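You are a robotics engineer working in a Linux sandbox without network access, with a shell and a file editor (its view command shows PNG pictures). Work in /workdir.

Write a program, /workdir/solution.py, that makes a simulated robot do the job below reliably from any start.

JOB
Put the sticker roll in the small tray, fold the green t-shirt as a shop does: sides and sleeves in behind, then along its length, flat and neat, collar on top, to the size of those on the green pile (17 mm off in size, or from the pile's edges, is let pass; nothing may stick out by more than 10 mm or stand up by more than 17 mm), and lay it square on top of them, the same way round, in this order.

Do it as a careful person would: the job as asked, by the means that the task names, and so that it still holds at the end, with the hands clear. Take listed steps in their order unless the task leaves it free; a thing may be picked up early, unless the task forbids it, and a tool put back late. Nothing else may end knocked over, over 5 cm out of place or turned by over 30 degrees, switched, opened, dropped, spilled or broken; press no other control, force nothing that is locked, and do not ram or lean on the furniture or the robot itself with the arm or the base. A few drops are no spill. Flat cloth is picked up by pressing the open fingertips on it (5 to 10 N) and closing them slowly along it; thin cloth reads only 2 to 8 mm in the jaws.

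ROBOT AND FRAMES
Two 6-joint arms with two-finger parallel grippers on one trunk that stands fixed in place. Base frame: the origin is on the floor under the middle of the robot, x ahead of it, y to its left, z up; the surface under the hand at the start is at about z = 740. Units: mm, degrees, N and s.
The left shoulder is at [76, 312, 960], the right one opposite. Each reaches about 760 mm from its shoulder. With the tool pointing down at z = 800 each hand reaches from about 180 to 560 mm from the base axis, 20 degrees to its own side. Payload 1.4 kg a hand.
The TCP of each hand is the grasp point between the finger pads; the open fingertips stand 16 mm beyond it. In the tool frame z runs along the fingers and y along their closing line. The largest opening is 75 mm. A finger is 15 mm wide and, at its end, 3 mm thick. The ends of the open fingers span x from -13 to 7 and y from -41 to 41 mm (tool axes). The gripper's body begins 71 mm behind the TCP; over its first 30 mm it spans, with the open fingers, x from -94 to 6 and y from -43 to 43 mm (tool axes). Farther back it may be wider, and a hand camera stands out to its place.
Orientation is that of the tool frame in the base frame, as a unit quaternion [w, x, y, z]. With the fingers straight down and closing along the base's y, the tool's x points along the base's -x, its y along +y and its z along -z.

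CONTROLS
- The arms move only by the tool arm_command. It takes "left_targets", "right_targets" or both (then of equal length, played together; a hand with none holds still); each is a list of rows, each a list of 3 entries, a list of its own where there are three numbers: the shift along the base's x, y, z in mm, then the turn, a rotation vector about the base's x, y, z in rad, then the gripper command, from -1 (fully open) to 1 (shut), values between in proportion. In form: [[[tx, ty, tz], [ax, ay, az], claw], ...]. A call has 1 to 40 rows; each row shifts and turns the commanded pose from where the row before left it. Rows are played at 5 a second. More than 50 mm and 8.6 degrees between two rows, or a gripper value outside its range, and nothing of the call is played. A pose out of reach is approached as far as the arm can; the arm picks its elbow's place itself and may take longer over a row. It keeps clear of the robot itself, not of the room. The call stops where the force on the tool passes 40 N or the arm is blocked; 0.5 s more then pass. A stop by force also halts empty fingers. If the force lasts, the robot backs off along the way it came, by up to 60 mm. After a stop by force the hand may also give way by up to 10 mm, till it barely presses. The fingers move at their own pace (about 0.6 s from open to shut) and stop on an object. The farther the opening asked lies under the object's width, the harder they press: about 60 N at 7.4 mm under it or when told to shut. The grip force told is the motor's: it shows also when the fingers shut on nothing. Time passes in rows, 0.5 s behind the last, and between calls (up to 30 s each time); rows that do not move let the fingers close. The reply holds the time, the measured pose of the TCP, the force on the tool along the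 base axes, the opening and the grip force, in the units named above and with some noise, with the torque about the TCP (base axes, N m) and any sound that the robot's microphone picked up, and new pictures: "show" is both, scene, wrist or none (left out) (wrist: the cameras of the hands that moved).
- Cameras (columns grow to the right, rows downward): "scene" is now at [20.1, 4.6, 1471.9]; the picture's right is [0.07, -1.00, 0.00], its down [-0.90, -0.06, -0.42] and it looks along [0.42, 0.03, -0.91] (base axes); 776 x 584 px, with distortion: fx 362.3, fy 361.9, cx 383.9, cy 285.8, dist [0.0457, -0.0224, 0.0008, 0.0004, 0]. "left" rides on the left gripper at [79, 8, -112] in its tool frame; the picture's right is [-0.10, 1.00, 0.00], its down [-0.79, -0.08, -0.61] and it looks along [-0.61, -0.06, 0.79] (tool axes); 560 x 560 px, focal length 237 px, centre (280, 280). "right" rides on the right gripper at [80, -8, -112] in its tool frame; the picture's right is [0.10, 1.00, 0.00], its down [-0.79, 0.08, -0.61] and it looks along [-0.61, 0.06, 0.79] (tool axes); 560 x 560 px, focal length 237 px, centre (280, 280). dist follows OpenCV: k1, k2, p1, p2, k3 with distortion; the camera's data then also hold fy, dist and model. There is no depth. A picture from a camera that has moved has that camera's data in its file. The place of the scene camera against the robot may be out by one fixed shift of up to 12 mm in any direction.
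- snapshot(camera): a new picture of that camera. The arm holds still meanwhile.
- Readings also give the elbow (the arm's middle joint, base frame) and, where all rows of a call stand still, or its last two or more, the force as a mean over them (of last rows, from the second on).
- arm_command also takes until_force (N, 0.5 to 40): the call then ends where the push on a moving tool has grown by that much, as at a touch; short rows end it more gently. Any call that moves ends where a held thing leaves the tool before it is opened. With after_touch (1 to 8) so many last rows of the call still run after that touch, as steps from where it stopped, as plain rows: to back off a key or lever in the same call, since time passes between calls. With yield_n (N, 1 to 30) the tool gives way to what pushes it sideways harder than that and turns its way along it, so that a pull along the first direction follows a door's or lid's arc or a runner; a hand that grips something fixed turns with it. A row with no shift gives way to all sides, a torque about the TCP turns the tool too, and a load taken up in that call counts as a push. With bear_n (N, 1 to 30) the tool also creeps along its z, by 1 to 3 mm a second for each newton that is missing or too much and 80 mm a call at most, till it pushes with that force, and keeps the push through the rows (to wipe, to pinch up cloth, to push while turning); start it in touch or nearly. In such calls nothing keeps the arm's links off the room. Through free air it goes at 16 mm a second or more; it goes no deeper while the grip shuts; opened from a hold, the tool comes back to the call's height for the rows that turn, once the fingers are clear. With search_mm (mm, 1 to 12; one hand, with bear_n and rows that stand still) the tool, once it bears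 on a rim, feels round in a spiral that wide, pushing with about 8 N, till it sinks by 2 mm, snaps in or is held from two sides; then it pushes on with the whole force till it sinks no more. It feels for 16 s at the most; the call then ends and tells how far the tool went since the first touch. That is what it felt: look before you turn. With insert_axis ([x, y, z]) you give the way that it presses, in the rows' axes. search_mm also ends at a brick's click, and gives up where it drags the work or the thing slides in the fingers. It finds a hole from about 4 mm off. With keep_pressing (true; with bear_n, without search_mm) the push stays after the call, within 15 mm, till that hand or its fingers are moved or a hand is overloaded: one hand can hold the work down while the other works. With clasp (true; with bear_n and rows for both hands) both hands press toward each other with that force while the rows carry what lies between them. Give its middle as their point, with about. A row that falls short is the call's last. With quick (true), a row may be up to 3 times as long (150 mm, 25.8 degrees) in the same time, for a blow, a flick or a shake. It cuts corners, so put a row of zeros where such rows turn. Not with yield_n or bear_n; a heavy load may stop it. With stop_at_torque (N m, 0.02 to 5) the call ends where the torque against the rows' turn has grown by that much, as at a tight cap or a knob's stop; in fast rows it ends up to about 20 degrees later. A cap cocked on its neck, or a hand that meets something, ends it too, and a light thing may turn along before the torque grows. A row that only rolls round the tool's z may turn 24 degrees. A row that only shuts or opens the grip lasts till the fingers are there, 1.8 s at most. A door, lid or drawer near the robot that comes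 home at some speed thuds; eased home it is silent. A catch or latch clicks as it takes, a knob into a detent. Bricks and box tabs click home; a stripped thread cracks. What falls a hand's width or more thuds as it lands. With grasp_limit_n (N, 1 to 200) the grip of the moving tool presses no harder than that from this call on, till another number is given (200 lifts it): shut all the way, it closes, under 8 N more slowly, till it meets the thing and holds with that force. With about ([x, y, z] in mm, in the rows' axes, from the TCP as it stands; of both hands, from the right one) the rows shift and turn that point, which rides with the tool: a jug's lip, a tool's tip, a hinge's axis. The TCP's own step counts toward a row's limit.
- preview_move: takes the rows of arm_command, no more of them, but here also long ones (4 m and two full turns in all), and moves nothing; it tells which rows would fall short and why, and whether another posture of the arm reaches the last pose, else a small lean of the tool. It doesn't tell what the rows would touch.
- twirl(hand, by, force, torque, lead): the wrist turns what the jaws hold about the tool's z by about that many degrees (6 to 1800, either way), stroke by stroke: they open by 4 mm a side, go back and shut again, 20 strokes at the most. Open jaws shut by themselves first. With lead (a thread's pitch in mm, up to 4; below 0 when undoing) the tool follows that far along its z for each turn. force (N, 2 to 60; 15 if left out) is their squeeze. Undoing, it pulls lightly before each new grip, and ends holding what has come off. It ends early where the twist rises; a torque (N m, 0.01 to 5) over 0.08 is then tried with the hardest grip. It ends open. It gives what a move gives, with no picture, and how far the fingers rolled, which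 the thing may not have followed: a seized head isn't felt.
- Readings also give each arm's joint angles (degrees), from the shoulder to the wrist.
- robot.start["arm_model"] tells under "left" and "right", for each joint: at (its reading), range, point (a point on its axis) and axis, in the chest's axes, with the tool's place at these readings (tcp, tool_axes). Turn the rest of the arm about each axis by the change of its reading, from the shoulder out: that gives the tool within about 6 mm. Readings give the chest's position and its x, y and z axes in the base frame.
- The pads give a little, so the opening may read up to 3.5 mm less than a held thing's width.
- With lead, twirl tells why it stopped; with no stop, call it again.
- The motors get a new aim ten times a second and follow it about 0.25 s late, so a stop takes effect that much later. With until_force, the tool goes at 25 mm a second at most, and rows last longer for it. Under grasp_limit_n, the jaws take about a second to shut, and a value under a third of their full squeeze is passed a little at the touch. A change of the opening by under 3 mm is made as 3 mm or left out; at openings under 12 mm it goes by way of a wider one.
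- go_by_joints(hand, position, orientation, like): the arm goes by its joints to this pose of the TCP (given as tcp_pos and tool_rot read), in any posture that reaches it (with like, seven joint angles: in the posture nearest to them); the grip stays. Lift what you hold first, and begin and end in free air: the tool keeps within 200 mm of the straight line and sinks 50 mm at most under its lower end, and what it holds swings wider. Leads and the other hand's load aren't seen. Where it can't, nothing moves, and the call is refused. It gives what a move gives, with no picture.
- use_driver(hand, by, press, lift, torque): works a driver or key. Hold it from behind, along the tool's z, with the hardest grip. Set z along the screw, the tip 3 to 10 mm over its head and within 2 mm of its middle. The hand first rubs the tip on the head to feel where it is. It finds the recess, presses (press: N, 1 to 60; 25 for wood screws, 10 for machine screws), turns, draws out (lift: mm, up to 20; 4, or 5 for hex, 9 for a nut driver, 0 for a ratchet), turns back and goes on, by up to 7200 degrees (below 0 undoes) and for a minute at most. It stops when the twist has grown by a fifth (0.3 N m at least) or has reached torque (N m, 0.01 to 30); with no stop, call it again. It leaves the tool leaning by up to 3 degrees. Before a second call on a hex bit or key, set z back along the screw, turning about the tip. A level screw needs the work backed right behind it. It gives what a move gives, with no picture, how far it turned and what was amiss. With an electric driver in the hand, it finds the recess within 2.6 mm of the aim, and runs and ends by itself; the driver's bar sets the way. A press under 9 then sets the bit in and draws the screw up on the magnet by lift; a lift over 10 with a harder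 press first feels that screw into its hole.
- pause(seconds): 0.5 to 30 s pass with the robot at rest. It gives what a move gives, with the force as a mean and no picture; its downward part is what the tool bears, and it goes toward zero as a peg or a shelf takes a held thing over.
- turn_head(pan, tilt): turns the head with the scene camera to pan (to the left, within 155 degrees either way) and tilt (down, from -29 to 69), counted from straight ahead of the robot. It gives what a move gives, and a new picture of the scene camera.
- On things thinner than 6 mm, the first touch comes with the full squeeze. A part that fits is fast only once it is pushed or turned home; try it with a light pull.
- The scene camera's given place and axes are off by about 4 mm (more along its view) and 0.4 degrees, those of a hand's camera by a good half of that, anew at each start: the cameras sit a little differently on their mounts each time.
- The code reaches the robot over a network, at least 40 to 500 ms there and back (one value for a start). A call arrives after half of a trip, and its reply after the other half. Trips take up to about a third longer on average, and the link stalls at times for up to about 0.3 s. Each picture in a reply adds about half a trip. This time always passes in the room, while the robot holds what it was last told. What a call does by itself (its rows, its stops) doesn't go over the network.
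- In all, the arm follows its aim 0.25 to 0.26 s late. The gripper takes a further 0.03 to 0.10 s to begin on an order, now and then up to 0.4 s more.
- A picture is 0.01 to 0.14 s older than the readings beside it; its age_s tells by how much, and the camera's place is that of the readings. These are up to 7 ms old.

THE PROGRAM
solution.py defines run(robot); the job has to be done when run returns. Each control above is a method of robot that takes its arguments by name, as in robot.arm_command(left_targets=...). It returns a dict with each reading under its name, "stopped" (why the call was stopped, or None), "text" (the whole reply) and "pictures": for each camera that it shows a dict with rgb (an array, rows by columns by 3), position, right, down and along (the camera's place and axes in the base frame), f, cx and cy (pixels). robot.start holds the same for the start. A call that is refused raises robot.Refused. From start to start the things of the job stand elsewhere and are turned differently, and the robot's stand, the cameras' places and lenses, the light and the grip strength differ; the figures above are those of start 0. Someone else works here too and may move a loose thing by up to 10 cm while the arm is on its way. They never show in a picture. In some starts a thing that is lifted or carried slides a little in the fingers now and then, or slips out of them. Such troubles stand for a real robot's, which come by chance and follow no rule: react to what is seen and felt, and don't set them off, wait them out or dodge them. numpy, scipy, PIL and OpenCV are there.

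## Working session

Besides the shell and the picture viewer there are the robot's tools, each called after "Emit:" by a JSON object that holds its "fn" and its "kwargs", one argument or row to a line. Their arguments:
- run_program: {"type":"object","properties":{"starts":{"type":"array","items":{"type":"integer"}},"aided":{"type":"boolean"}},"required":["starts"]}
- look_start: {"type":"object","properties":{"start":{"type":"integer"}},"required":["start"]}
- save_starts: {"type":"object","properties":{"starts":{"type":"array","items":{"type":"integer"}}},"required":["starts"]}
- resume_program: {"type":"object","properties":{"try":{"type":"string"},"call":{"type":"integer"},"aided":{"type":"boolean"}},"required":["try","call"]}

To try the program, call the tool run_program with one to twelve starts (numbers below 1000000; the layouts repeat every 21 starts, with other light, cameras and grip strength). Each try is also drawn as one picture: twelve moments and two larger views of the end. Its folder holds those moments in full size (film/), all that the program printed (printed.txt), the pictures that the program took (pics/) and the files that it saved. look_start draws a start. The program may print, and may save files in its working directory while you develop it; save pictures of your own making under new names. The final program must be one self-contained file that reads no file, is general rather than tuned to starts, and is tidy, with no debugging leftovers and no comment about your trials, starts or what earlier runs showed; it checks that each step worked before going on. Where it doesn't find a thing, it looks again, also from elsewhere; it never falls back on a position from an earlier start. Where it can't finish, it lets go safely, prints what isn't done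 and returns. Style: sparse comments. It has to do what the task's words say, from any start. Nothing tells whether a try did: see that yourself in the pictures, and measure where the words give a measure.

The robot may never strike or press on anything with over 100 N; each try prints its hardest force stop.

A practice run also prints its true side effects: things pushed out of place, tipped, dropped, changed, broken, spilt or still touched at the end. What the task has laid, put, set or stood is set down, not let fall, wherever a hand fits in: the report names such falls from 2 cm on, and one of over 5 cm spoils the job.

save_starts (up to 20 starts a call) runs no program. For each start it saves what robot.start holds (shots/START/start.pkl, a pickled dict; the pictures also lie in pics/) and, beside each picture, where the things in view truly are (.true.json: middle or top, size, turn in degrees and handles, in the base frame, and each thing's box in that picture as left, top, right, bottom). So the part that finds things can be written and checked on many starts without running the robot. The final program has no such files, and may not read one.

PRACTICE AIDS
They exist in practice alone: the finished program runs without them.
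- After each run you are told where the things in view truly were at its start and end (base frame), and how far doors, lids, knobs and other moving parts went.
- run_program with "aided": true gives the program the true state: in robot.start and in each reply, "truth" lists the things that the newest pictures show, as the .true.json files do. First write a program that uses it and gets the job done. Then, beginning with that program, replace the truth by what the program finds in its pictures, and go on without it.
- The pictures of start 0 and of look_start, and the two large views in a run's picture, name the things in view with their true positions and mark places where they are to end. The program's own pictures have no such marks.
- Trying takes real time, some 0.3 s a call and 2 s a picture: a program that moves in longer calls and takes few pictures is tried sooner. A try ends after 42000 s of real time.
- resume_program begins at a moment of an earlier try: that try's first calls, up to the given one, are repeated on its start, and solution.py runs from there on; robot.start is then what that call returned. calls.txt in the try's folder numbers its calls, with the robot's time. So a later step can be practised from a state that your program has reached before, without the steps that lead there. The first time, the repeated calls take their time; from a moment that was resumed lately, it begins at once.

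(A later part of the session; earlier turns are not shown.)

```bash
cd /workdir && cat src/b_see.py
```

```text
# ---------------------------------------------------------------- seeing

GRID = vec(120, -760)
GRID_SHAPE = (760, 1420)


def top_view(cam, z, corner=GRID, shape=GRID_SHAPE):
    """The picture as it falls on the level plane at z, 1 mm a pixel; rows are x, columns y."""
    P = np.empty((*shape, 3), np.float32)
    P[..., 0] = corner[0] + np.arange(shape[0])[:, None]
    P[..., 1] = corner[1] + np.arange(shape[1])
    P[..., 2] = z
    uv = project(cam, P)
    return cv2.remap(np.ascontiguousarray(cam['rgb']), uv[..., 0], uv[..., 1], cv2.INTER_CUBIC)


def disc(r):
    return cv2.getStructuringElement(cv2.MORPH_ELLIPSE, (2 * r + 1, 2 * r + 1))


def grow(mask, r):
    op = cv2.dilate if r > 0 else cv2.erode
    return op(mask.astype(np.uint8), disc(abs(r))).astype(bool)


def opened(mask, r):
    return grow(grow(mask, -r), r)


def filled(mask):
    out = np.zeros(mask.shape, np.uint8)
    cv2.drawContours(out, cv2.findContours(mask.astype(np.uint8), cv2.RETR_EXTERNAL, cv2.CHAIN_APPROX_NONE)[0], -1, 1, -1)
    return out.astype(bool)


def blobs(mask, least):
    n, labels, stats, _ = cv2.connectedComponentsWithStats(mask.astype(np.uint8), connectivity=4)
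    order = sorted(range(1, n), key=lambda i: -stats[i, cv2.CC_STAT_AREA])
    return [labels == i for i in order if stats[i, cv2.CC_STAT_AREA] >= least]


def points(mask):
    return np.argwhere(mask) + GRID


def outline(mask):
    return points(mask & ~grow(mask, -1))


class Colours:
    def __init__(self, rgb, blur=0.7):
        r, g, b = cv2.split(cv2.GaussianBlur(rgb.astype(np.float32), (0, 0), blur))
        self.light = (r + g + b) / 3
        self.hue = (g - r) / (g + r + 20)
        self.green = (self.hue > 0.09) & (g > 1.04 * b)
        self.wood = (self.hue < -0.075) & (r > 1.25 * b) & (g < 0.84 * r)
        self.gold = (g - b) * ((g > 0.8 * r) & (r > 0.85 * g))
        self.blue = (b > 1.45 * r + 5) & (b > 1.15 * g)

    def cloth(self):
        """Green cloth, its edge taken half way between its colour and the table's."""
        core = opened(self.green, 2)
        if core.sum() < 200:
            return core
        around = grow(core, 12) & self.wood
        outside = np.median(self.hue[around]) if around.any() else -0.15
        return grow(core, 3) & (self.hue > (np.median(self.hue[core]) + outside) / 2) & (core | grow(self.wood, 6))


class Layout:
    """The green things on the table, from a picture of the scene camera."""

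    def __init__(self, cam, z=CLOTH):
        self.cam = cam
        self.z = z
        self.rgb = top_view(cam, z)
        self.colours = Colours(self.rgb, 1.0)
        green = filled(self.colours.cloth())
        near_wood = grow(opened(self.colours.wood, 3), 8)
        self.parts = []
        for core in blobs(opened(green, 8), 12000):
            part = green & grow(core, 14)
            if (near_wood & part & ~grow(part, -1)).sum() > 250:
                self.parts.append(part)

    def nearest(self, p):
        if not self.parts:
            raise Failed('no green cloth is in view')
        return min(self.parts, key=lambda m: np.linalg.norm(points(m)[::20].mean(0) - p[:2]))

    def emblem(self, part):
        """Middle of the yellow spot on the chest, if it shows."""
        gold = self.colours.gold * grow(part, -10)
        smooth = cv2.GaussianBlur(gold, (0, 0), 7)
        if smooth.max() < 27:
            return None
        return points(grow(smooth > 0.9 * smooth.max(), 18) & (gold > 0.6 * smooth.max())).mean(0)


def distance_field(mask):
    m = mask.astype(np.uint8)
    d = cv2.distanceTransform(1 - m, cv2.DIST_L2, 5) - cv2.distanceTransform(m, cv2.DIST_L2, 5)
    return cv2.GaussianBlur(d - 0.5 * np.sign(d), (0, 0), 1.5)


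def sample(field, P):
    return ndi.map_coordinates(field, (P[:, :2] - GRID).T, output=float, order=1, mode='nearest')


def cloth_edge(cam):
    """Pixels where green cloth borders on the table."""
    c = Colours(cam['rgb'])
    cloth = c.cloth()
    edge = cloth & ~grow(cloth, -1) & grow(opened(c.wood, 2), 4)
    edge[:3], edge[-3:], edge[:, :3], edge[:, -3:] = False, False, False, False
    v, u = np.nonzero(edge)
    gv, gu = np.gradient(cv2.GaussianBlur(cloth.astype(np.float32), (0, 0), 1.5))
    n = np.stack([gu[v, u], gv[v, u]], 1)
    return np.stack([u, v], 1) - 0.5 * n / (np.linalg.norm(n, axis=1, keepdims=True) + 1e-9)


def moved(cam, pivot, x):
    R = spin(x[3:])
    return dict(cam, position=pivot + x[:3] + R @ (cam['position'] - pivot), **{k: R @ cam[k] for k in ('right', 'down', 'along')})


def fit_outline(cam, pivot, guess, field, z, thick):
    """The hand's error that lays its camera's cloth edges on the known outline, as equations M @ error = y."""
    uv = cloth_edge(cam)
    view = rays(cam, uv[::max(1, len(uv) // 900)]) if len(uv) > 100 else None
    scale = np.repeat([10.0, np.radians(3)], 3)

    def ground(x):
        eye = moved(cam, pivot, x)['position']
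        P = onto(eye, view @ spin(x[3:]).T, z)
        return P, P - eye

    x = np.array(guess, float)
    for gate in (28, 12, 5) if view is not None else ():
        P, sight = ground(x)
        far = np.linalg.norm(sight, axis=1)
        use = (np.abs(sample(field, P)) < gate * np.maximum(1, far / 300)) & (far < 480)
        if thick:
            # Seen across the cloth, a thick edge hides the table behind it.
            use &= sample(field, P + 4 * sight / -sight[:, 2:]) - sample(field, P) < 1.5
        if use.sum() < 80:
            return None
        weight = 1 / np.maximum(1, (far[use] / 220) ** 2)
        fit = least_squares(lambda y: np.r_[sample(field, ground((y - 10) * scale)[0][use]) * weight, 0.5 * gate * (y - 10 - guess / scale)],
                            x / scale + 10, diff_step=1e-3, loss='cauchy', f_scale=gate / 4, max_nfev=20)
        x = (fit.x - 10) * scale
    if view is None:
        return None
    misfit = np.median(np.abs(fit.fun[:-6]))
    dbg('  outline', x[:3].round(1), np.degrees(x[3:]).round(1), 'step', (x - guess)[:3].round(1), 'n', use.sum(), 'misfit %.2f' % misfit)
    if misfit > 1.5 or np.abs((x - guess) / scale).max() > 3.2:
        return None
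    M = np.linalg.qr(fit.jac[:-6] / scale, mode='r') / (20 if thick else 5)
    return M, M @ x


class Print:
    """The print on a shirt, as the scene camera sees it on the plane at z."""

    def __init__(self, cam, part, z):
        red = top_view(cam, z)[..., 0].astype(np.float32)
        inner = grow(part, -12)
        ink = inner & (red > np.median(red[inner]) + 50)
        if ink.sum() < 300:
            raise Failed('the print on a shirt does not show')
        near = grow(ink, 14) & inner
        cells = np.argwhere(near)
        (i0, j0), (i1, j1) = cells.min(0), cells.max(0) + 1
        self.patch = np.where(near, red, np.median(red[inner]))[i0:i1, j0:j1].astype(np.float32)
        self.corner = GRID + (i0, j0)
        self.middle = at(points(ink).mean(0), z)

    def offset(self, cam, reach):
        """How far from its known place the print appears in this picture, if it shows."""
        shape = np.add(self.patch.shape, 2 * reach)
        red = top_view(cam, self.middle[2], self.corner - reach, shape)[..., 0].astype(np.float32)
        score = cv2.matchTemplate(red, self.patch, cv2.TM_CCOEFF_NORMED)
        best = np.unravel_index(score.argmax(), score.shape)
        dbg('  print', np.subtract(best, reach), 'score %.2f' % score.max())
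        if score.max() < 0.7:
            return None
        return at(np.subtract(ndi.center_of_mass(np.maximum(score - score.max() + 0.05, 0)), reach), 0)

    def fit(self, cam, pivot, guess, sigma):
        """The line of sight to the print, as equations M @ error = y."""
        cam = moved(cam, pivot, guess)
        offset = self.offset(cam, 35)
        if offset is None:
            return None
        sight = unit(self.middle - cam['position'])
        across = (np.eye(3) - np.outer(sight, sight)) / sigma
        M = across @ np.c_[np.eye(3), np.cross(np.eye(3), self.middle - pivot).T]
        return M, M @ guess - across @ offset


def fit_line(s, t):
    """t = a + b s, without heed to strays."""
    keep = np.ones(len(s), bool)
    for _ in range(4):
        b, a = np.polyfit(s[keep], t[keep], 1)
        err = np.abs(t - a - b * s)
        keep = err < max(1.5, 2.5 * np.median(err))
    return a, b


class Shirt:
    """Frame on the lying shirt: s runs from the hem to the collar, t across, to the left of that."""

    def __init__(self, layout, part, along=None):
        self.mask = part
        self.field, self.z = distance_field(part), layout.z
        self.print = Print(layout.cam, part, layout.z)
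        edge = outline(part)
        self.spot = layout.emblem(part)
        if self.spot is None:
            raise Failed("the shirt's print does not show")
        middle = points(part)[::10].mean(0)
        angle = heading(self.spot - middle) if along is None else heading(along)
        # The hem and the sides of the lower body give the direction.
        lower = edge[(edge - middle) @ way(angle)[:2] < 20]
        tries = angle + np.arange(-25, 25, 0.5)
        angle = max(tries, key=lambda a: sum((np.bincount(((lower @ way(a + k)[:2] + 2000) / 3).astype(int)) ** 2).sum()
                                             for k in (0, 90)))
        for _ in range(2):
            self.u = way(angle)
            self.v = way(angle + 90)
            s, t = (edge - middle) @ self.u[:2], (edge - middle) @ self.v[:2]
            start, self.length = np.percentile(s, 2), s.max()
            body = (s > start + 15) & (s < start + 0.5 * (self.length - start))
            mid = (t[body].min() + t[body].max()) / 2
            lines = [fit_line(s[body & half], t[body & half]) for half in (t < mid, t > mid)]
            angle += np.degrees(np.mean([b for _, b in lines]))
        hem = np.median(s[(s < start + 15) & (np.abs(t - mid) < 70)])
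        centre = np.mean([a + b * hem for a, b in lines])
        self.origin = at(middle, 0) + self.u * hem + self.v * centre
        self.length -= hem
        self.s, self.t = s - hem, t - centre
        self.half = (lines[1][0] - lines[0][0] + (lines[1][1] - lines[0][1]) * (hem + 100)) / 2

    def point(self, s, t, z=CLOTH):
        return at(self.origin + self.u * s + self.v * t, z)

    def local(self, p):
        d = at(p, 0) - self.origin
        return d @ self.u, d @ self.v

    def edge_at(self, s, sign, reach=12):
        """t of the right (sign -1) or left (+1) edge at s."""
        t = self.t[np.abs(self.s - s) < reach] * sign
        return sign * np.median(t[t > t.max() - 12])

    def top_at(self, t):
        return self.s[np.abs(self.t - t) < 3].max()


class Stack:
    """The uppermost folded shirt of a pile: middle, direction of the collar, width and length."""

    def __init__(self, cam, near, z):
        layout = Layout(cam, z)
        part = layout.nearest(near)
        self.whole = part
        light = layout.colours.light
        bright = part & (light > 0.76 * np.median(light[part & layout.colours.green]))
        self.mask = filled(blobs(opened(bright, 5), 5000)[0])
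        self.print = Print(cam, self.mask, z)
        self.spot = layout.emblem(self.mask)
        if self.spot is None:
            raise Failed('the print on the pile does not show')
        white = points(grow(self.mask, -8) & (layout.colours.hue < 0.06))
        white = white[np.abs(np.linalg.norm(white - self.spot, axis=1) - 67) < 43]
        if len(white) < 300:
            raise Failed('the lettering on the pile does not show')
        edge = outline(self.mask)
        angle = heading(self.spot - white.mean(0))
        angle = max(angle + np.arange(-25, 25, 0.5), key=lambda a: sum(
            (np.bincount(((edge @ way(a + k)[:2] + 2000) / 5).astype(int)) ** 2).sum() for k in (0, 90)))
        middle = edge.mean(0)
        for _ in range(2):
            self.u, self.v = way(angle), way(angle + 90)
            s, t = (edge - middle) @ self.u[:2], (edge - middle) @ self.v[:2]
            body = (s > s.min() + 25) & (s < s.max() - 50)
            sides = [fit_line(s[body & half], t[body & half]) for half in (t < 0, t > 0)]
            foot = (s < s.min() + 25) & (np.abs(t) < 65)
            fold = fit_line(t[foot], s[foot])
            angle += np.degrees(sides[0][1] + sides[1][1] - fold[1]) / 3
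        self.width = sides[1][0] - sides[0][0]
        self.length = s.max() - fold[0]
        self.middle = at(middle, z) + self.u * ((s.max() + fold[0]) / 2 + 4) + self.v * ((sides[0][0] + sides[1][0]) / 2 + 2)

    def local(self, p):
        d = p[..., :2] - self.middle[:2]
        return d @ self.u[:2], d @ self.v[:2]


def skyline(s, t):
    """The farthest s for each millimetre of t from -150 to 150."""
    line = np.full(301, -200.0)
    np.maximum.at(line, np.clip(np.round(t).astype(int), -150, 150) + 150, s)
    return line


def collar_on(cam, pile, shirt):
    """Where the collar's end of the shirt that lies on the pile is, in the pile's frame."""
    chest = Layout(cam, pile.middle[2] + 24)
    spot = chest.emblem(chest.nearest(pile.middle))
    if spot is None:
        raise Failed("the shirt's print does not show on the pile")
    spot = pile.local(spot)
    end = spot[0] + shirt.length - shirt.local(shirt.spot)[0]
    layout = Layout(cam, pile.middle[2] + 8)
    seen = skyline(*pile.local(points(layout.nearest(pile.middle))))
    under = skyline(*pile.local(onto(cam['position'], np.insert(points(pile.whole), 2, pile.middle[2], 1) - cam['position'], layout.z)))
    d = points(shirt.mask) - shirt.origin[:2]
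    own = skyline(d @ shirt.u[:2] - shirt.length, d @ shirt.v[:2])[80:221]

    def misfit(place):
        s, t = place
        span = slice(80 + t, 221 + t)
        return np.minimum(np.abs(np.maximum(own + s - np.arange(-70, 71) * t / 200, under[span]) - seen[span]), 10).mean() + ((s - end) / 25) ** 2 + ((t - 1.4 * spot[1]) / 30) ** 2

    s, t = min(((end + s, t) for s in range(-20, 21, 2) for t in range(-70, 71, 2)), key=misfit)
    return vec((end - 8 + s) / 2, t)
```

```bash
cd /workdir && cat src/c_bot.py
```

```text
# ---------------------------------------------------------------- moving

def claw(mm):
    return float(np.clip(1 - mm / 37.5, -1, 1))


def trailing(side, lag, before, after, gain=1.0):
    """The angles by which friction keeps the joints behind their command after a move, and what that makes at the fingertips."""
    J = joint_motions(side, *after)
    motion = np.linalg.lstsq(J, np.r_[after[0] - before[0], turn_between(after[1], before[1])], rcond=None)[0]
    lag = np.clip(lag + gain * motion, -FRICTION, FRICTION)
    return lag, J @ lag


def homeward(side, tip):
    """The orientation with the fingers down and the camera toward the shoulder."""
    return tool(heading(SHOULDER[side] - tip))


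class Arms:
    """Moves the fingertips in the scene camera's frame, allowing for each arm's last measured error."""

    def __init__(self, robot):
        self.robot = robot
        self.now = robot.start
        self.grip = {s: 1.0 if self.now[s + '_gripper_force'] > 20 else claw(self.width(s)) for s in SIDES}
        self.calibration = Calibration()
        self.blocks = {}
        self.aim = {s: self.read(s) for s in SIDES}
        self.lag = {s: np.zeros(6) for s in SIDES}

    def width(self, side):
        return self.now[side + '_gripper_width']

    def read(self, side):
        w, x, y, z = self.now[side + '_tool_rot']
        R = Rotation.from_quat([x, y, z, w]).as_matrix()
        return np.array(self.now[side + '_tcp_pos']) + TIP * R[:, 2], R

    def pose(self, side):
        tip, R = self.read(side)
        error = self.calibration.error(side, tip, R)
        return tip + error[:3], spin(error[3:]) @ R

    def camera(self, side):
        """The hand camera's newest picture, with its true place."""
        tip, R = self.read(side)
        return moved(self.now['pictures'].get(side) or self.picture(side), tip, self.calibration.error(side, tip, R, True))

    def fit(self, tips, wanted, before=None, **options):
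        errors = {s: self.calibration.error(s, tips[s], (before or wanted)[s]) for s in tips}
        return fit_hands(tips, wanted, errors, self.blocks.values(), before, **options)

    def play(self, rows, **options):
        """Plays the rows and tells how many of them were completed."""
        count = len(next(iter(rows.values())))
        show = options.pop('show', None)
        for i in range(0, count, 40):
            extra = {'show': show} if show and i + 40 >= count else {}
            self.now = self.robot.arm_command(**{s + '_targets': r[i:i + 40] for s, r in rows.items()}, **options, **extra)
            cut = self.now['stopped'] or ''.join(re.findall(r'out of reach.*', self.now['text']))
            for s, part in rows.items():
                for shift, turn, self.grip[s] in part[i:i + 40]:
                    tip, R = self.aim[s]
                    self.aim[s] = tip + shift + TIP * (spin(turn) @ R - R)[:, 2], spin(turn) @ R
                    self.lag[s] = trailing(s, self.lag[s], (tip, R), self.aim[s])[0]
                if cut:
                    self.lag[s] = np.zeros(6)
                    self.recall(s)
            if cut:
                dbg_state(self, rows, options)
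                return i + int((re.findall(r'row (\d+)', cut) or [1])[0]) - 1
        dbg_state(self, rows, options)
        return count

    def recall(self, side):
        """Reckons the commanded pose from the reading, where the robot has changed it by itself."""
        seen = self.read(side)
        self.aim[side] = as_read(*seen, -joint_motions(side, *seen) @ self.lag[side])

    def rows(self, route, step, turn, opening):
        """Rows through the poses of the route, and the number of rows up to each pose."""
        state, lag, reached, ends = dict(self.aim), dict(self.lag), {s: self.read(s) for s in SIDES}, []
        rows = {s: [] for s in route[0]}
        for poses in route:
            legs = {}
            for s, pose in poses.items():
                goal = as_read(*pose, self.calibration.error(s, *pose))
                lag[s], lead = trailing(s, lag[s], reached[s], goal, 4)
                (tip0, R0), (tip, R) = state[s], as_read(*goal, -lead)
                state[s], reached[s] = (tip, R), goal
                legs[s] = tip - TIP * R[:, 2] - tip0 + TIP * R0[:, 2], turn_between(R, R0)
            n = int(max(max(np.linalg.norm(d) / step, np.degrees(np.linalg.norm(r)) / turn) for d, r in legs.values())) + 1
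            for s, (d, r) in legs.items():
                rows[s] += [[(d / n).tolist(), (r / n).tolist(), self.grip[s] if opening is None else claw(opening)]] * n
            ends.append(len(rows[s]))
        return rows, ends

    def carry(self, stations, step=45.0, turn=8.0, opening=None, level=False, rest=0, **options):
        """stations: for each one the fingertips' places and the orientations wanted there."""
        for spare in (8, 13, 19, 26):
            before, route = {s: self.pose(s)[1] for s in stations[0][0]}, []
            for tips, wanted in stations:
                poses, lack = self.fit(tips, wanted, before, level=level, spare=spare)
                if lack > 0:
                    dbg('  lack %.1f' % lack, spare, {s: t.round() for s, t in tips.items()})
                dbg_off(poses, wanted)
                before = {s: R for s, (_, R) in poses.items()}
                route.append(poses)
            rows, ends = self.rows(route, step, turn, opening)
            preview = self.robot.preview_move(**{s + '_targets': r[:40] for s, r in rows.items()})['text']
            if spare < 26 and 'fall short' in preview:
                dbg('  preview', spare, preview[:260])
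                continue
            rows = {s: r + [[[0, 0, 0], [0, 0, 0], r[-1][2]]] * rest for s, r in rows.items()}
            done = self.play(rows, **options)
            dbg('    miss', [(self.pose(s)[0] - p).round().astype(int).tolist() for s, (p, _) in route[-1].items()])
            if done >= ends[-1] or 'until_force' in options:
                return
            if 'force' in (self.now['stopped'] or ''):
                raise Failed('a hand met something on its way')
            stations = [station for station, end in zip(stations, ends) if end > done]
        raise Failed('a place is out of reach')

    def move(self, poses, **options):
        self.carry([({s: p for s, (p, _) in poses.items()}, {s: R for s, (_, R) in poses.items()})], **options)

    def travel(self, poses, **options):
        """Through free air, the wrists turning the way that their joints allow."""
        legs = {}
        for s, (tip, R) in poses.items():
            tip0, R0 = self.pose(s)
            legs[s] = tip0, tip, turn_between(homeward(s, tip0).T @ R0, np.eye(3)), turn_between(homeward(s, tip).T @ R, np.eye(3))
        n = int(max(max(np.linalg.norm(b - a) / 88, np.degrees(np.linalg.norm(q - p)) / 22) for a, b, p, q in legs.values())) + 1
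        stations = []
        for f in np.arange(1, n + 1) / n:
            tips = {s: a + (b - a) * f for s, (a, b, _, _) in legs.items()}
            stations.append((tips, {s: homeward(s, tips[s]) @ spin(p + (q - p) * f) for s, (_, _, p, q) in legs.items()}))
        self.carry(stations, **options)

    def nudge(self, motions, openings, **options):
        """Moves the command of each hand by a shift of its fingertips and a turn, in one row for each opening."""
        rows = {}
        for s, m in motions.items():
            m = np.r_[m, 0, 0, 0][:6] / len(openings)
            shift = m[:3] - TIP * np.cross(m[3:], self.read(s)[1][:, 2])
            rows[s] = [[shift.tolist(), m[3:].tolist(), claw(mm)] for mm in openings]
        self.play(rows, **options)

    def fingers(self, sides, openings, **options):
        self.nudge({s: np.zeros(3) for s in sides}, openings, **options)

    def picture(self, camera):
        return self.robot.snapshot(camera=camera)['pictures'][camera]

    def locate(self, side, measure):
        """Improves the calibration by what the hand's camera shows; tells whether the landmark was seen."""
        tip, R = self.read(side)
        found = measure(self.now['pictures'].get(side) or self.picture(side), tip, self.calibration.error(side, tip, R, True))
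        if found:
            self.calibration.add(side, tip, R, *found)
        return bool(found)

    def touched(self, side, z):
        """Improves the calibration by the known height of what the fingertips bear on."""
        tip, R = self.read(side)
        for _ in range(3):
            self.calibration.add(side, tip, R, np.eye(6)[2:3], vec(z - tip[2]), False)

    def park(self, sides=SIDES):
        now = {s: self.pose(s) for s in sides}
        if any(tip[2] < 860 for tip, _ in now.values()):
            self.move({s: (at(tip + 40 * unit(at(SHOULDER[s] - tip, 0)) * (tip[0] > 420), max(tip[2], 880)), R) for s, (tip, R) in now.items()})
        if len(now) == 2 and np.linalg.norm(now['left'][0] - now['right'][0]) < 300:
            self.move({s: (self.pose(s)[0] + way(90) * 90 * np.sign(SHOULDER[s][1]), self.pose(s)[1]) for s in sides})
        goal = {s: vec(230, 520 * np.sign(SHOULDER[s][1]), 930) for s in sides}
        self.travel({s: (goal[s], tool(180 + 10 * np.sign(goal[s][1]))) for s in sides})

    def overview(self):
        self.park()
        return self.picture('scene')
```

```bash
cd /workdir && cat src/d_cloth.py
```

```text
# ---------------------------------------------------------------- cloth

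P = dict(open=34, force=10, rows=8, rel_roll=25, far_roll=15, rel_z=13, rel_open=30, over2=8, mid_open=60, mid_force=10, inset=30, lean1=15, in1=280,
         lay_roll=50, far_lean=25, lay_z=18, lay_open=35, lay_drag=8, collar=230, width=186, high1=345, drag1=25, in2=190, high2=175, dry=0,
         taut=4, mid_taut=0, lean=34, h0=0, hem_in=24, top_in=28, hem_low=0, tuft=60, inset2=48, tent=30, z2=0, alternate=1, re_open=72, re_force=2, cant=0, retreat=0)


def raised(poses, height):
    return {s: (p + height * UP, R) for s, (p, R) in poses.items()}


def pinch(arms, poses, shirt, opening, force, gather=np.zeros(3), looks=(50, 24), least=2.8):
    """Presses the open fingertips on the cloth and gathers it; the finger that stands toward `gather` stays in its place."""
    if np.linalg.norm(poses['left'][0] - poses['right'][0]) < 250:
        arms.travel({s: (p + vec(0, 110 * np.sign(SHOULDER[s][1]), 140), R) for s, (p, R) in poses.items()}, opening=opening)
    arms.travel(raised(poses, looks[0] + 25), opening=opening)
    for height in looks:
        arms.move(raised(poses, height), step=25, rest=1, level=True, show='wrist')
        for s in SIDES * (not P['dry'] or TAG[0] == 'a'):
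            arms.locate(s, lambda *view: fit_outline(*view, shirt.field, shirt.z, shirt.z > CLOTH))
            if shirt.z > CLOTH:
                arms.locate(s, lambda *view: shirt.print.fit(*view, 2.5))
    for attempt in range(3):
        gather_up(arms, poses, opening, force, gather)
        poses = {s: pose for s, pose in poses.items() if arms.width(s) < least}
        if not poses or attempt == 2:
            break
        opening = min(opening + 8, 74)
        arms.fingers(list(poses), [opening])
    if min(arms.width(s) for s in SIDES) < 1.0:
        raise Failed('missed')


def gather_up(arms, poses, opening, force, gather=np.zeros(3), bear=True):
    sides = list(poses)
    arms.move(raised(poses, 12), level=True, opening=opening, step=20, show='wrist')
    dbg_pics(arms, TAG[0] + '_around', sides)
    above = {s: arms.pose(s) for s in sides}
    bent = {s: give(s, *above[s], force + 1) for s in sides}
    arms.nudge({s: at(poses[s][0], TABLE) - above[s][0] for s in sides}, [opening] * 2)
    arms.nudge({s: -bent[s] for s in sides}, [opening] * 3)
    pressed = {s: arms.pose(s)[0] for s in sides}
    for s in sides * bear:
        arms.touched(s, TABLE + 1.5)
    options = dict(bear_n=force, insert_axis=[0, 0, -1]) if bear else {}
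    arms.nudge({s: gather * (opening / 2 - 2) + 0.01 * UP for s in sides}, [*np.linspace(opening, 12, P['rows'])[1:], 0], **options)
    closed = {s: arms.pose(s)[0] for s in sides}
    if arms.now['stopped']:
        bent = {s: 0 * bent[s] for s in sides}
    arms.nudge({s: bent[s] + np.r_[8 * gather + 22 * UP, 0, 0, 0] for s in sides}, [0] * 4, show='wrist')
    dbg_pics(arms, TAG[0] + '_held', sides)
    for s in sides * bear:
        arms.recall(s)
    dbg('PINCH', TAG[0], [(s, (pressed[s] - poses[s][0]).round().tolist(), (closed[s] - poses[s][0] - gather * (opening / 2 - 2)).round().tolist(), arms.width(s)) for s in sides])


def let_go(arms, opening, back=50):
    arms.fingers(SIDES, [opening] * 2)
    now = {s: arms.pose(s) for s in SIDES}
    arms.move({s: (tip + back * unit(UP - R[:, 2]), R) for s, (tip, R) in now.items()}, step=25, show='wrist')
    dbg_truth(arms, 'free')
    dbg_pics(arms, TAG[0] + '_free', SIDES)


def fold_side(arms, shirt, sign, t_hem, t_top, goal=None):
    """Lifts the fold line till the side hangs free and lays it down with the side underneath."""
    hem, top = SIDES[::-sign]
    places = {hem: shirt.point(P['hem_in'], t_hem), top: shirt.point(shirt.top_at(t_top) - P['top_in'], t_top)}
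    u = unit(places[top] - places[hem])
    out = np.cross(UP, u) * sign
    poses, lack = arms.fit(places, {hem: tool(heading(-u), -12), top: tool(heading(-u), P['lean1'] if goal else 25)}, level=True, spare=12)
    dbg('fold', sign, {s: p.round() for s, p in places.items()}, lack, dbg_lean(poses))
    pinch(arms, poses, shirt, P['open'], P['force'], -out, least=2.0 if goal else 2.7)
    taken = {s: poses[s][1] for s in SIDES}
    middle = (places['left'] + places['right']) / 2
    reach = np.linalg.norm(places['right'] - places['left']) / 2 + P['taut']
    shift, turn = (goal[0] + way(goal[1]) * (reach + P['hem_in']) - middle, wrap(goal[1] - heading(u))) if goal else (np.zeros(3), 0)

    def line(centre, turned, roll=0.0, dip=0.0):
        Q = spin(UP * np.radians(turn * turned))
        lean = spin(np.cross(UP, Q @ out) * np.radians(roll))
        return {hem: centre - Q @ u * reach - dip * UP, top: centre + Q @ u * reach}, {s: lean @ Q @ taken[s] for s in SIDES}

    def centre(inward, height, moved=1.0):
        return at(middle + shift * moved - spin(UP * np.radians(turn * moved)) @ out * inward, TABLE + height)

    def station(inward, height, roll, moved=1.0, dip=0.0):
        return line(centre(inward, height, moved), moved, roll, dip)

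    end = P['open'] / 2 - 2
    if goal:
        roll, high, inward = P['rel_roll'], P['high1'], P['in1'] + end
        a, b = centre(200, high, 0), centre(inward, high)
        arms.carry([station(70, 90, 0, 0), station(115, 140, 0, 0), station(160, 200, 0, 0)] +
                   [line(a + (b - a) * f, f) for f in (0, 0.25, 0.5, 0.75, 1)], step=32, rest=1, show='both')
        low = P['in1'] - P['drag1']
        down = [station(inward - 15, low, 0)] + [station(end + P['drag1'] + h - 15, h, roll * (1 - h / low)) for h in (low * 0.75, low * 0.5)]
        down += [station(end + 95, 65, roll), station(end + 45, 22, roll)]
    else:
        roll, high, inward = P['far_roll'], P['high2'], P['in2']
        end -= P['over2']
        arms.carry([station(65, 75, 0), station(105, 120, 0), station(150, high - 8, 0), station(inward, high, 0)], step=25, rest=2, show='both')
        down = [station(end + (inward - end) * f, high * f + P['rel_z'] * (1 - f), roll, dip=P['hem_low'] * d) for f, d in ((0.7, 0.7), (0.4, 1), (0.15, 0.45))]
    dbg_truth(arms, 'top')
    dbg_pics(arms, TAG[0] + '_top')
    arms.carry(down + [station(end, P['rel_z'], roll)], step=20, show='wrist')
    dbg_truth(arms, 'down')
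    dbg_pics(arms, TAG[0] + '_down', SIDES)
    let_go(arms, P['rel_open'])


def push_pile(arms, pile, shift):
    """Slides the pile sideways with two fingertips at its lowest shirt."""
    across = pile.v * np.sign(shift @ pile.v)
    along = unit(shift)
    R = tool(heading(across), -14)
    touch = at(pile.middle - along * (PILE_WIDTH / 2 + 5) / (along @ across), TABLE + 8)
    start = touch - 28 * across
    arms.travel({'right': (start + 140 * UP, R)}, opening=75, rest=1, show='wrist')
    arms.locate('right', lambda *view: pile.print.fit(*view, 2.5))
    arms.carry([({'right': start + h * UP}, {'right': R}) for h in (40, 0)], step=25, level=True)
    arms.carry([({'right': p}, {'right': R}) for p in (touch, touch + shift / 2, touch + shift)], step=12, level=True, show='wrist')
    dbg_pics(arms, 'push%d' % (across[1] > 0), ['right'])
    arms.carry([({'right': start + shift + h * UP}, {'right': R}) for h in (0, 140)], step=30)


def pile_shift(pile, strip):
    """The push that brings the pile within easy reach of the left hand and leaves it clear of the shirt."""
    along = way(heading(pile.v) + np.clip(wrap(heading(vec(400, -255, 0) - pile.middle) - heading(pile.v)), -25, 25))
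    for far in range(0, 400, 5):
        middle = pile.middle + far * along
        gap = min(-strip.half - strip.local(middle + pile.v * PILE_WIDTH / 2 + pile.u * k * PILE_LENGTH / 2)[1] for k in (-1, 1))
        if gap < 40 or np.linalg.norm((middle + 122 * pile.u + 48 * pile.v - SHOULDER['left'])[:2]) < 690:
            break
    return far * along


def fold_onto_pile(arms, strip, pile, shirt):
    s_fold = strip.length - P['collar']
    edges = strip.edge_at(s_fold, 1), strip.edge_at(s_fold, -1)
    v = strip.v
    middle = strip.point(s_fold, np.mean(edges), TABLE)
    half = (edges[0] - edges[1]) / 2
    outward = {'left': v, 'right': -v}

    def grips(inset, height):
        return arms.fit({s: middle + outward[s] * (half - inset) + height * UP for s in SIDES}, {s: tool(heading(outward[s]), P['lean'][s]) for s in SIDES}, level=True, spare=8, firm=vec(5, 1, 5))[0]

    deep = grips(P['inset2'], 3)
    turn = wrap(heading(pile.u) - heading(strip.u))
    tuft = P['tuft']
    hang = P['collar'] - tuft - 4
    top = pile.middle[2] + 4
    low = at(pile.middle - pile.u * (113 - tuft), top + P['lay_z'])

    def station(centre, turned, roll=0.0, cant=0.0):
        Q = spin(UP * np.radians(turn * turned)) @ spin(-v * np.radians(roll))
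        apart = half - P['inset2'] + P['mid_taut'] - 0.5 * tuft * np.radians(cant)
        return {s: centre + Q @ outward[s] * apart for s in SIDES}, {s: Q @ spin(np.cross(UP, outward[s]) * np.radians(cant)) @ deep[s][1] for s in SIDES}

    roll = P['lay_roll']
    tips, wanted = station(low + 110 * UP, 1, 18)
    arms.travel({s: (tips[s] + vec(0, 60 * np.sign(SHOULDER[s][1]), 10), wanted[s]) for s in SIDES}, opening=70)
    arms.carry([(tips, wanted)], rest=1, show='wrist')
    for s in SIDES:
        arms.locate(s, lambda *view: pile.print.fit(*view, 1.5))
    arms.carry([station(low + 45 * UP, 1, 35)], rest=1, show='wrist')
    for s in SIDES:
        arms.locate(s, lambda *view: pile.print.fit(*view, 1.5))
    arms.carry([(tips, wanted)])
    arms.move({s: (tips[s] + vec(0, 90 * np.sign(SHOULDER[s][1]), 10), arms.pose(s)[1]) for s in SIDES})

    pinch(arms, grips(P['inset'], 3), strip, P['mid_open'], P['mid_force'], looks=(90, 45), least=2.5)
    arms.move(grips(P['inset'], P['tent']), step=15, rest=1, level=True, show='wrist')
    dbg_pics(arms, 'c_tent', SIDES)
    deep = grips(P['inset2'], 3)
    TAG[0] = 'd'
    for sides in ([['right'], ['left']] if P['alternate'] else [SIDES]):
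        arms.fingers(sides, [P['re_open']])
        if P['z2']:
            arms.move(raised({s: deep[s] for s in sides}, P['z2'] - 3), step=15, level=True, show='wrist')
            dbg_pics(arms, 'd_around', sides)
            arms.fingers(sides, [55, 40, 25, 12, 0, 0], show='wrist')
            dbg_pics(arms, 'd_held', sides)
            dbg('PINCH d', [(s, (arms.pose(s)[0] - deep[s][0]).round().tolist(), arms.width(s)) for s in sides])
        else:
            gather_up(arms, {s: deep[s] for s in sides}, P['re_open'], P['re_force'], bear=False)
    deep = {s: arms.pose(s) for s in SIDES}
    high = at(middle, top + hang + 12)
    far = at(pile.middle + pile.u * (114 + P['lay_drag']), high[2])
    cant = P['cant']
    arms.carry([station(middle + 60 * UP, 0), station(middle + 140 * UP, 0, 0, cant), station(high, 0, 0, cant)], step=24, show='both')
    dbg_truth(arms, 'hang')
    dbg_pics(arms, TAG[0] + '_hang')
    arms.carry([station(high + (far - high) * f, f, P['far_lean'] * f, cant) for f in (0.25, 0.5, 0.75, 1)], step=22, turn=6, rest=2, show='both')
    dbg_truth(arms, 'over')
    dbg_packet(arms, pile, 'over')
    dbg_pics(arms, TAG[0] + '_over')
    touch = at(far, top + hang - 12 + P['h0'])

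    swing, forward = 0.0, 0.0
    centred = strip.local(strip.spot)[1] - (strip.edge_at(350, 1) + strip.edge_at(350, -1)) / 2 - 2 if not P['dry'] else 0

    def lay(f, higher=0.0):
        tips, wanted = station(touch + (low - touch) * f + forward * pile.u + higher * UP, 1, P['far_lean'] + (roll - P['far_lean']) * f, cant)
        Q, pivot = spin(UP * np.radians(swing)), pile.middle - 100 * pile.u
        return {s: pivot + Q @ (p - pivot) for s, p in tips.items()}, {s: Q @ R for s, R in wanted.items()}

    for attempt in range(3):
        arms.carry([lay(f) for f in (0, 0.15, 0.3, 0.5, 0.7, 0.85, 1)], step=20, show='both')
        dbg_packet(arms, pile, 'down')
        dbg_pics(arms, TAG[0] + '_down%d' % attempt)
        ahead, aside = (collar_on(arms.now['pictures']['scene'], pile, shirt) if not P['dry'] else vec(124, -12 * (attempt == 0))) - (PILE_LENGTH / 2 - 1, centred)
        dbg('LAY', round(ahead), round(aside))
        if attempt == 2 or (abs(aside) < 8 and -6 < ahead < 25):
            break
        arms.carry([lay(f) for f in (0.85, 0.7, 0.5, 0.3, 0.15, 0)] + [lay(0, 30)], step=24)
        swing -= 0.8 * np.degrees(aside / 190)
        forward += 6 - ahead
        arms.carry([lay(0, 30)], step=15, rest=2)
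    if ahead > 3:
        forward -= ahead
        arms.carry([lay(1)], step=10, show='scene')
        dbg_packet(arms, pile, 'back')
    arms.fingers(SIDES, [P['lay_open']] * 2)
    now = {s: arms.pose(s) for s in SIDES}
    away = {'left': pile.v - P['retreat'] * pile.u, 'right': -pile.v - P['retreat'] * pile.u}
    arms.carry([({s: now[s][0] + d * away[s] + h * UP for s in SIDES}, {s: now[s][1] for s in SIDES}) for d, h in ((35, 2), (70, 4), (85, 70))], step=20)


def pat(arms, side, spots, R, base, force):
    arms.travel({side: (at(spots[0], base + 110), R)}, opening=60)
    for p in spots:
        arms.carry([({side: at(p, base + h)}, {side: R}) for h in (45, 6)], step=25, level=True)
        bent = give(side, *arms.pose(side), force)
        arms.nudge({side: -bent}, [60] * 3)
        arms.nudge({side: bent + np.r_[42 * UP, 0, 0, 0]}, [60] * 3)
    arms.move({side: (at(p, base + 110), R)})
```

```bash
cd /workdir && cat src/x1.py src/dbg.py
```

```text
def run(robot):
    k = dbg_layout(robot)
    i = [0, 1, 2, 3, 4, 5, 6, 7, 8, 9, 17, 13].index(k)
    P.update(mid_open=60, inset=26, lay_roll=45, lay_open=28, alternate=0, lean=dict(left=37, right=29), far_lean=32, width=190)
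    V = dict(inset2=(32, 41)[i % 2], mid_taut=(0, 3)[i // 2 % 2], top_in=(17, 22)[i % 3 > 0])
    V.update([dict(tent=28, tuft=62), dict(tent=40, tuft=72), dict(tent=42, tuft=55, z2=9)][i // 4])
    P.update(V)
    dbg('PARAM', k, V)
    arms = Arms(robot)
    try:
        arms.park()
        arms.now = robot.turn_head(pan=0, tilt=60)
        cam = arms.now['pictures']['scene']
        dbg_pic('map0', cam)
        layout = Layout(cam)
        shirt = Shirt(layout, layout.parts[0])
        pile = Stack(cam, points(layout.parts[1]).mean(0), 778)
        arms.blocks['pile'] = at(pile.middle, 782), pile.u, PILE_LENGTH, PILE_WIDTH
        dbg('pile', pile.middle, heading(pile.u), pile.width, pile.length)
        half = P['width'] / 2 + 2
        TAG[0] = 'a'
        centre = vec(450, 0, CLOTH)
        fold_side(arms, shirt, -1, -half + 10, -half, (vec(232, -35, CLOTH) - half * way(98), 8))
        cam = arms.overview()
        dbg_pic('map1', cam)
        layout = Layout(cam)
        one = Shirt(layout, layout.nearest(centre), way(8)) if not P['dry'] else dbg_fake(shirt, 228, -4, 126)
        dbg_strip(arms, one, 'one')
        TAG[0] = 'b'
        fold_side(arms, one, 1, one.edge_at(40, -1) + 175, one.edge_at(370, -1) + 189)
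        cam = arms.overview()
        dbg_pic('map2', cam)
        layout = Layout(cam, CLOTH + 5)
        strip = Shirt(layout, layout.nearest(centre), one.u) if not P['dry'] else dbg_fake(shirt, 232, -35, 95)
        dbg_strip(arms, strip, 'strip')
        TAG[0] = 'c'
        shift = pile_shift(pile, strip)
        home = pile.middle
        if np.linalg.norm(shift) > 10:
            del arms.blocks['pile']
            push_pile(arms, pile, shift)
            cam = arms.overview()
            dbg_pic('map2b', cam)
            if P['dry']:
                pile.middle = pile.middle + shift
            else:
                pile = Stack(cam, home + shift, 778)
            arms.blocks['pile'] = at(pile.middle, 782), pile.u, PILE_LENGTH, PILE_WIDTH
            dbg('PUSH', shift.round(), (pile.middle - home).round(), heading(pile.u))
        fold_onto_pile(arms, strip, pile, shirt)
        dbg_pic('map3', arms.overview())
        dbg_end(arms)
        TAG[0] = 'e'
        if i % 2 == i // 2 % 2:
            pat(arms, 'right', [pile.middle + a * pile.u + b * pile.v for b in (70, -70) for a in (-65, -35, 45)], tool(heading(pile.u) - 90), 782, (4, 12)[i % 2])
            dbg_pic('map4', arms.overview())
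            dbg_end(arms)
    except Failed as e:
        print('failed', TAG, e)

import time as _time, pickle as _pickle
_T0 = _time.time()
_LOG = open('log.txt', 'w')


def dbg(*a):
    print(*a, file=_LOG, flush=True)


def dbg_state(arms, rows, options):
    r = arms.now
    arms.calls = getattr(arms, 'calls', 0) + 1
    dbg(' t%.1f w%.0f n%d' % (r['time_s'], _time.time() - _T0, len(next(iter(rows.values())))), *['%s %s F%s w%.1f' % (s[0].upper(), arms.pose(s)[0].round().astype(int).tolist(), np.round(r.get(s + '_mean force', r[s + '_contact_force'])).astype(int).tolist(), r[s + '_gripper_width']) for s in rows], dbg_lean({s: arms.pose(s) for s in rows}), r['stopped'] or '', [l[:150] for l in r['text'].split('\n') if 'short' in l or 'sound' in l or 'heard' in l] or '')


def dbg_truth(arms, tag):
    for t in arms.now.get('truth', []):
        if t['name'] == 'green t-shirt':
            dbg('TRUTH', tag, 'top', t['top_z'], 'c', t['centre'], 'own', np.array(t['own_corners']).astype(int).tolist(), 'neck', t['neck'], 'corners', np.array(t['corners'])[:, :2].astype(int).tolist())


def dbg_pic(name, cam):
    if 'rgb' in cam:
        cv2.imwrite(name + '.png', cam['rgb'][:, :, ::-1])
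        import json
        json.dump({k: np.asarray(v).tolist() for k, v in cam.items() if k != 'rgb'}, open(name + '.json', 'w'))


def dbg_pics(arms, name, cams=('left', 'right', 'scene')):
    for c in cams:
        dbg_pic(name + '_' + c, arms.now['pictures'].get(c) or arms.picture(c))

_LAYOUTS = [[449, 51], [427, -12], [405, 5], [415, 85], [439, 47], [435, 8], [444, 15], [416, 119], [455, 59], [422, -74], [417, 49], [438, -67], [437, 29], [421, 31], [487, -137], [447, 44], [419, 39], [438, 66], [412, 42], [427, 90]]


def dbg_layout(robot):
    for t in robot.start.get('truth', []):
        if t['name'] == 'green t-shirt':
            return int(np.argmin(np.linalg.norm(np.array(_LAYOUTS) - t['centre'][:2], axis=1)))
    return -1



def dbg_strip(arms, sh, tag):
    I = lambda a: np.round(a).astype(int).tolist()
    extra = ''
    for t in arms.robot.snapshot(camera='scene').get('truth', arms.now.get('truth', [])):
        if t['name'] == 'green t-shirt':
            extra = 'own %s neck %s top %s' % ([I(sh.local(c)) for c in t['own_corners']], I(sh.local(t['neck'])), t['top_z'])
    dbg('STRIP', tag, 'at', I(sh.point(225, 0)[:2]), round(heading(sh.u)), [I([sh.edge_at(s, -1), sh.edge_at(s, 1)]) for s in (30, 120, 210, 300, 380)], 'spot', I(sh.local(sh.spot)), 'len', round(sh.length), extra)


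def dbg_end(arms):
    I = lambda a: np.round(a).astype(int).tolist()
    T = arms.robot.snapshot(camera='scene').get('truth', arms.now.get('truth', []))
    piles = [t for t in T if t['name'].startswith('folded')]
    if not piles:
        return dbg('END no truth')
    p = max(piles, key=lambda t: t['centre'][2])
    h = wrap(p['yaw'] + 90)
    loc = lambda c: I([(at(c, 0) - at(p['centre'], 0)) @ way(h), (at(c, 0) - at(p['centre'], 0)) @ way(h + 90)])
    for t in T:
        if t['name'] == 'green t-shirt':
            dbg('END top', t['top_z'], sorted([loc(c) for c in t['corners']], key=lambda c: (c[0] > 0, c[1])), 'own', [loc(c) for c in t['own_corners']], 'neck', loc(t['neck']), 'centre', loc(t['centre']), 'size', t.get('size'))
            dbg('RAW', t)


def dbg_lean(poses):
    return [(s[0], round(heading(R[:, 0])), round(np.degrees(np.arcsin(-R[2, 0]))), round(np.degrees(np.arcsin(R[2, 1])))) for s, (_, R) in poses.items()]


def dbg_fake(shirt, x, y, half):
    import copy
    f = copy.copy(shirt)
    f.origin, f.u, f.v = vec(x, y, 0), way(8), way(98)
    f.half = half
    f.edge_at = lambda s, sign, reach=12: sign * half
    f.top_at = lambda t: 428
    return f

TAG = ['']


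def dbg_sides(arms, pile):
    m = pile.middle
    arms.travel({'right': (at(m - 150 * pile.v, 900), tool(heading(-pile.v), 30))}, opening=75)
    arms.move({'right': (at(m - 150 * pile.v, 790), tool(heading(-pile.v), 45))}, show='wrist', rest=1)
    dbg_pics(arms, 'side', ['right'])
    arms.park(['right'])
    arms.travel({'left': (at(m + 170 * pile.v - 60 * pile.u, 900), tool(heading(pile.v) + 20, 30))}, opening=75)
    arms.move({'left': (at(m + 160 * pile.v - 60 * pile.u, 790), tool(heading(pile.v) + 20, 45))}, show='wrist', rest=1)
    dbg_pics(arms, 'side', ['left'])
    arms.park(['left'])


def dbg_off(poses, wanted):
    off = {s[0]: np.degrees(R.T @ turn_between(R, wanted[s])).round().astype(int).tolist() for s, (_, R) in poses.items()}
    if TAG[0] == 'd' and max(max(map(abs, o)) for o in off.values()) > 2:
        dbg('    off', off, [p.round().astype(int).tolist() for p, _ in poses.values()])


def dbg_packet(arms, pile, tag):
    I = lambda a: np.round(a).astype(int).tolist()
    loc = lambda c: I([(at(c, 0) - at(pile.middle, 0)) @ pile.u, (at(c, 0) - at(pile.middle, 0)) @ pile.v])
    for t in arms.now.get('truth', []):
        if t['name'] == 'green t-shirt':
            dbg('PACK', tag, 'top', t['top_z'], sorted([loc(c) for c in t['corners']], key=lambda c: (c[0] > 0, c[1])), 'own', [loc(c) for c in t['own_corners']], 'neck', loc(t['neck']))
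```

```bash
cd /workdir && ls runs | tail -15; ls runs/$(ls runs | tail -1); cat sum.py sm.sh om.py fake.py; grep -h RAW runs/022*/log.txt | head -2
```

```text
021_start7
021_start8
021_start9
022_start0
022_start1
022_start13
022_start17
022_start2
022_start3
022_start4
022_start5
022_start6
022_start7
022_start8
022_start9
a_around_left.json
a_around_left.png
a_around_right.json
a_around_right.png
a_down_left.json
a_down_left.png
a_down_right.json
a_down_right.png
a_free_left.json
a_free_left.png
a_free_right.json
a_free_right.png
a_held_left.json
a_held_left.png
a_held_right.json
a_held_right.png
a_top_left.json
a_top_left.png
a_top_right.json
a_top_right.png
a_top_scene.json
a_top_scene.png
b_around_left.json
b_around_left.png
b_around_right.json
b_around_right.png
b_down_left.json
b_down_left.png
b_down_right.json
b_down_right.png
b_free_left.json
b_free_left.png
b_free_right.json
b_free_right.png
b_held_left.json
b_held_left.png
b_held_right.json
b_held_right.png
b_top_left.json
b_top_left.png
b_top_right.json
b_top_right.png
b_top_scene.json
b_top_scene.png
c_around_left.json
c_around_left.png
c_around_right.json
c_around_right.png
c_held_left.json
c_held_left.png
c_held_right.json
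c_held_right.png
c_tent_left.json
c_tent_left.png
c_tent_right.json
c_tent_right.png
calls.txt
d_around_left.json
d_around_left.png
d_around_right.json
d_around_right.png
d_down0_left.json
d_down0_left.png
d_down0_right.json
d_down0_right.png
d_down0_scene.json
d_down0_scene.png
d_hang_left.json
d_hang_left.png
d_hang_right.json
d_hang_right.png
d_hang_scene.json
d_hang_scene.png
d_held_left.json
d_held_left.png
d_held_right.json
d_held_right.png
d_over_left.json
d_over_left.png
d_over_right.json
d_over_right.png
d_over_scene.json
d_over_scene.png
film
film.png
log.txt
map0.json
map0.png
map1.json
map1.png
map2.json
map2.png
map2b.json
map2b.png
map3.json
map3.png
pics
printed.txt
push1_right.json
push1_right.png
solution.py
import sys,glob,re,ast
for d in sorted(glob.glob('runs/%s_*'%sys.argv[1]),key=lambda d:int(re.findall(r'\d+',d)[-1])):
    try: T=open(d+'/log.txt').read()
    except OSError: continue
    T=re.sub(r'np\.float64\(([^)]*)\)',r'\1',T); o=[d.split('_')[-1][5:]]
    for l in T.split('\n'):
        if l.startswith('PARAM'): o.append(re.sub(r"[{}':,]",'',l[l.index('{'):]))
        if l.startswith('PINCH'): o.append('\n   '*(l[6] in 'ac')+l[6]+' '+'/'.join(re.findall(r'\], ([\d.]+)\)',l)))
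        if l.startswith('STRIP'):
            e=ast.literal_eval(l[l.index('[['):l.index(']]')+2]); own=re.findall(r'own (\[\[.*\]\])',l)
            own=ast.literal_eval(own[0]) if own else [[0,0]]*4
            o.append('w%s sp%s len%s own%s top%s'%([b-a for a,b in e] if 'strip' in l else [b-a for a,b in e[:3]],re.findall(r'spot \[\d+, (-?\d+)',l)[0],re.findall(r'len (\d+)',l)[0],[c[1] for c in own],l.split()[-1][:3]))
        if l.startswith('LAY'): o.append(l)
        if l.startswith('END top'): o.append('\n   '+re.sub(r'\.0|size.*|corners ','',l))
        if 'stopped' in l and 'left the tool' not in l: o.append('STOP '+l[l.index('stopped'):][:90])
    o.append('lack%d prev%d short%d'%(T.count('lack '),T.count('preview'),T.count('out of reach')))
    print(' '.join(o).replace(', ',','))
#!/bin/bash
# sm.sh NNN pattern
for d in $(ls -d runs/$1_start* | sort -V); do echo "== ${d##*start}"; grep -E "$2" $d/log.txt | sed -E 's/np.float64//g; s/, /,/g; s/\.0\b//g' | cut -c1-${3:-230}; done
import sys,glob,os
from vis import *
from mont import mont
# om.py out cols w z x0 x1 y0 y1 files: top views
z,x0,x1,y0,y1=map(float,sys.argv[4:9])
fs=[f for f in sys.argv[9:] if os.path.exists(f)]
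mont([ortho(load(f),z,(x0,x1),(y0,y1),1.0,False) for f in fs],sys.argv[1],int(sys.argv[2]),int(sys.argv[3]),[f.split('start')[-1][:-4] for f in fs])
# kinematic stand-in for the robot: python3 fake.py START
import sys,pickle,os,numpy as np
from vis import load
k=sys.argv[1]
os.makedirs('/tmp/fk',exist_ok=True); os.chdir('/tmp/fk')
exec(open('/workdir/solution.py').read())
class Fake:
    class Refused(Exception): pass
    def __init__(s):
        s.start=pickle.load(open('/workdir/shots/%s/start.pkl'%k,'rb'))
        l=pickle.load(open('/workdir/layouts.pkl','rb'))[int(k)]
        s.start['truth']=[dict(name='green t-shirt',centre=l['shirt'])]
        s.r={a:b for a,b in s.start.items() if a not in('truth',)}; s.r['stopped']=None; s.r['text']=''
        s.r['pictures']=dict(s.r['pictures'],scene=load('/workdir/runs/015_start%s/map0.png'%k))
    def turn_head(s,**k): return dict(s.r)
    def snapshot(s,**k): return dict(s.r)
    def pause(s,**k): return dict(s.r)
    def preview_move(s,**k): return {'text':''}
    def arm_command(s,**k):
        n=len(k.get('left_targets') or k.get('right_targets')); worst=(0,0,0)
        for i in range(n):
            poses={}
            for side in SIDES:
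                w,x,y,z=s.r[side+'_tool_rot']; R=Rotation.from_quat([x,y,z,w]).as_matrix(); p=np.array(s.r[side+'_tcp_pos'])
                if side+'_targets' in k:
                    d,r,c=k[side+'_targets'][i]; p=p+d; R=spin(r)@R
                    x,y,z,w=Rotation.from_matrix(R).as_quat()
                    s.r.update({side+'_tool_rot':[w,x,y,z],side+'_tcp_pos':p,side+'_gripper_width':max(4,(1-c)*37.5)})
                poses[side]=p+TIP*R[:,2],R
            sh=shortfalls(poses,{a:np.zeros(6) for a in SIDES},[],4)
            worst=max(worst,(round(sh.max(),1),int(sh.argmax()),i))
        s.r['time_s']+=0.2*n+0.8
        if worst[0]>0: dbg('   !! row lack',worst)
        return dict(s.r)
P['dry']=0.01
FRICTION*=0
Arms.touched=Arms.locate=lambda *a:True
dbg_pic=lambda *a:None
run(Fake())
print(open('log.txt').read())
RAW {'name': 'green t-shirt', 'centre': [387.0, -274.0, 792.0], 'corners': [[301.0, -374.0, 795.0], [493.0, -369.0, 788.0], [464.0, -156.0, 771.0], [279.0, -197.0, 799.0]], 'top_z': 815.0, 'own_corners': [[481.0, -207.0, 783.0], [488.0, -310.0, 789.0], [439.0, -236.0, 787.0], [452.0, -298.0, 794.0]], 'lies_open': 0.29, 'neck': [498.0, -271.0, 784.0]}
RAW {'name': 'green t-shirt', 'centre': [386.0, -274.0, 791.0], 'corners': [[297.0, -374.0, 787.0], [491.0, -371.0, 790.0], [464.0, -157.0, 771.0], [278.0, -197.0, 794.0]], 'top_z': 811.0, 'own_corners': [[481.0, -207.0, 784.0], [488.0, -309.0, 789.0], [439.0, -236.0, 787.0], [452.0, -298.0, 794.0]], 'lies_open': 0.3, 'neck': [496.0, -272.0, 783.0]}
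```

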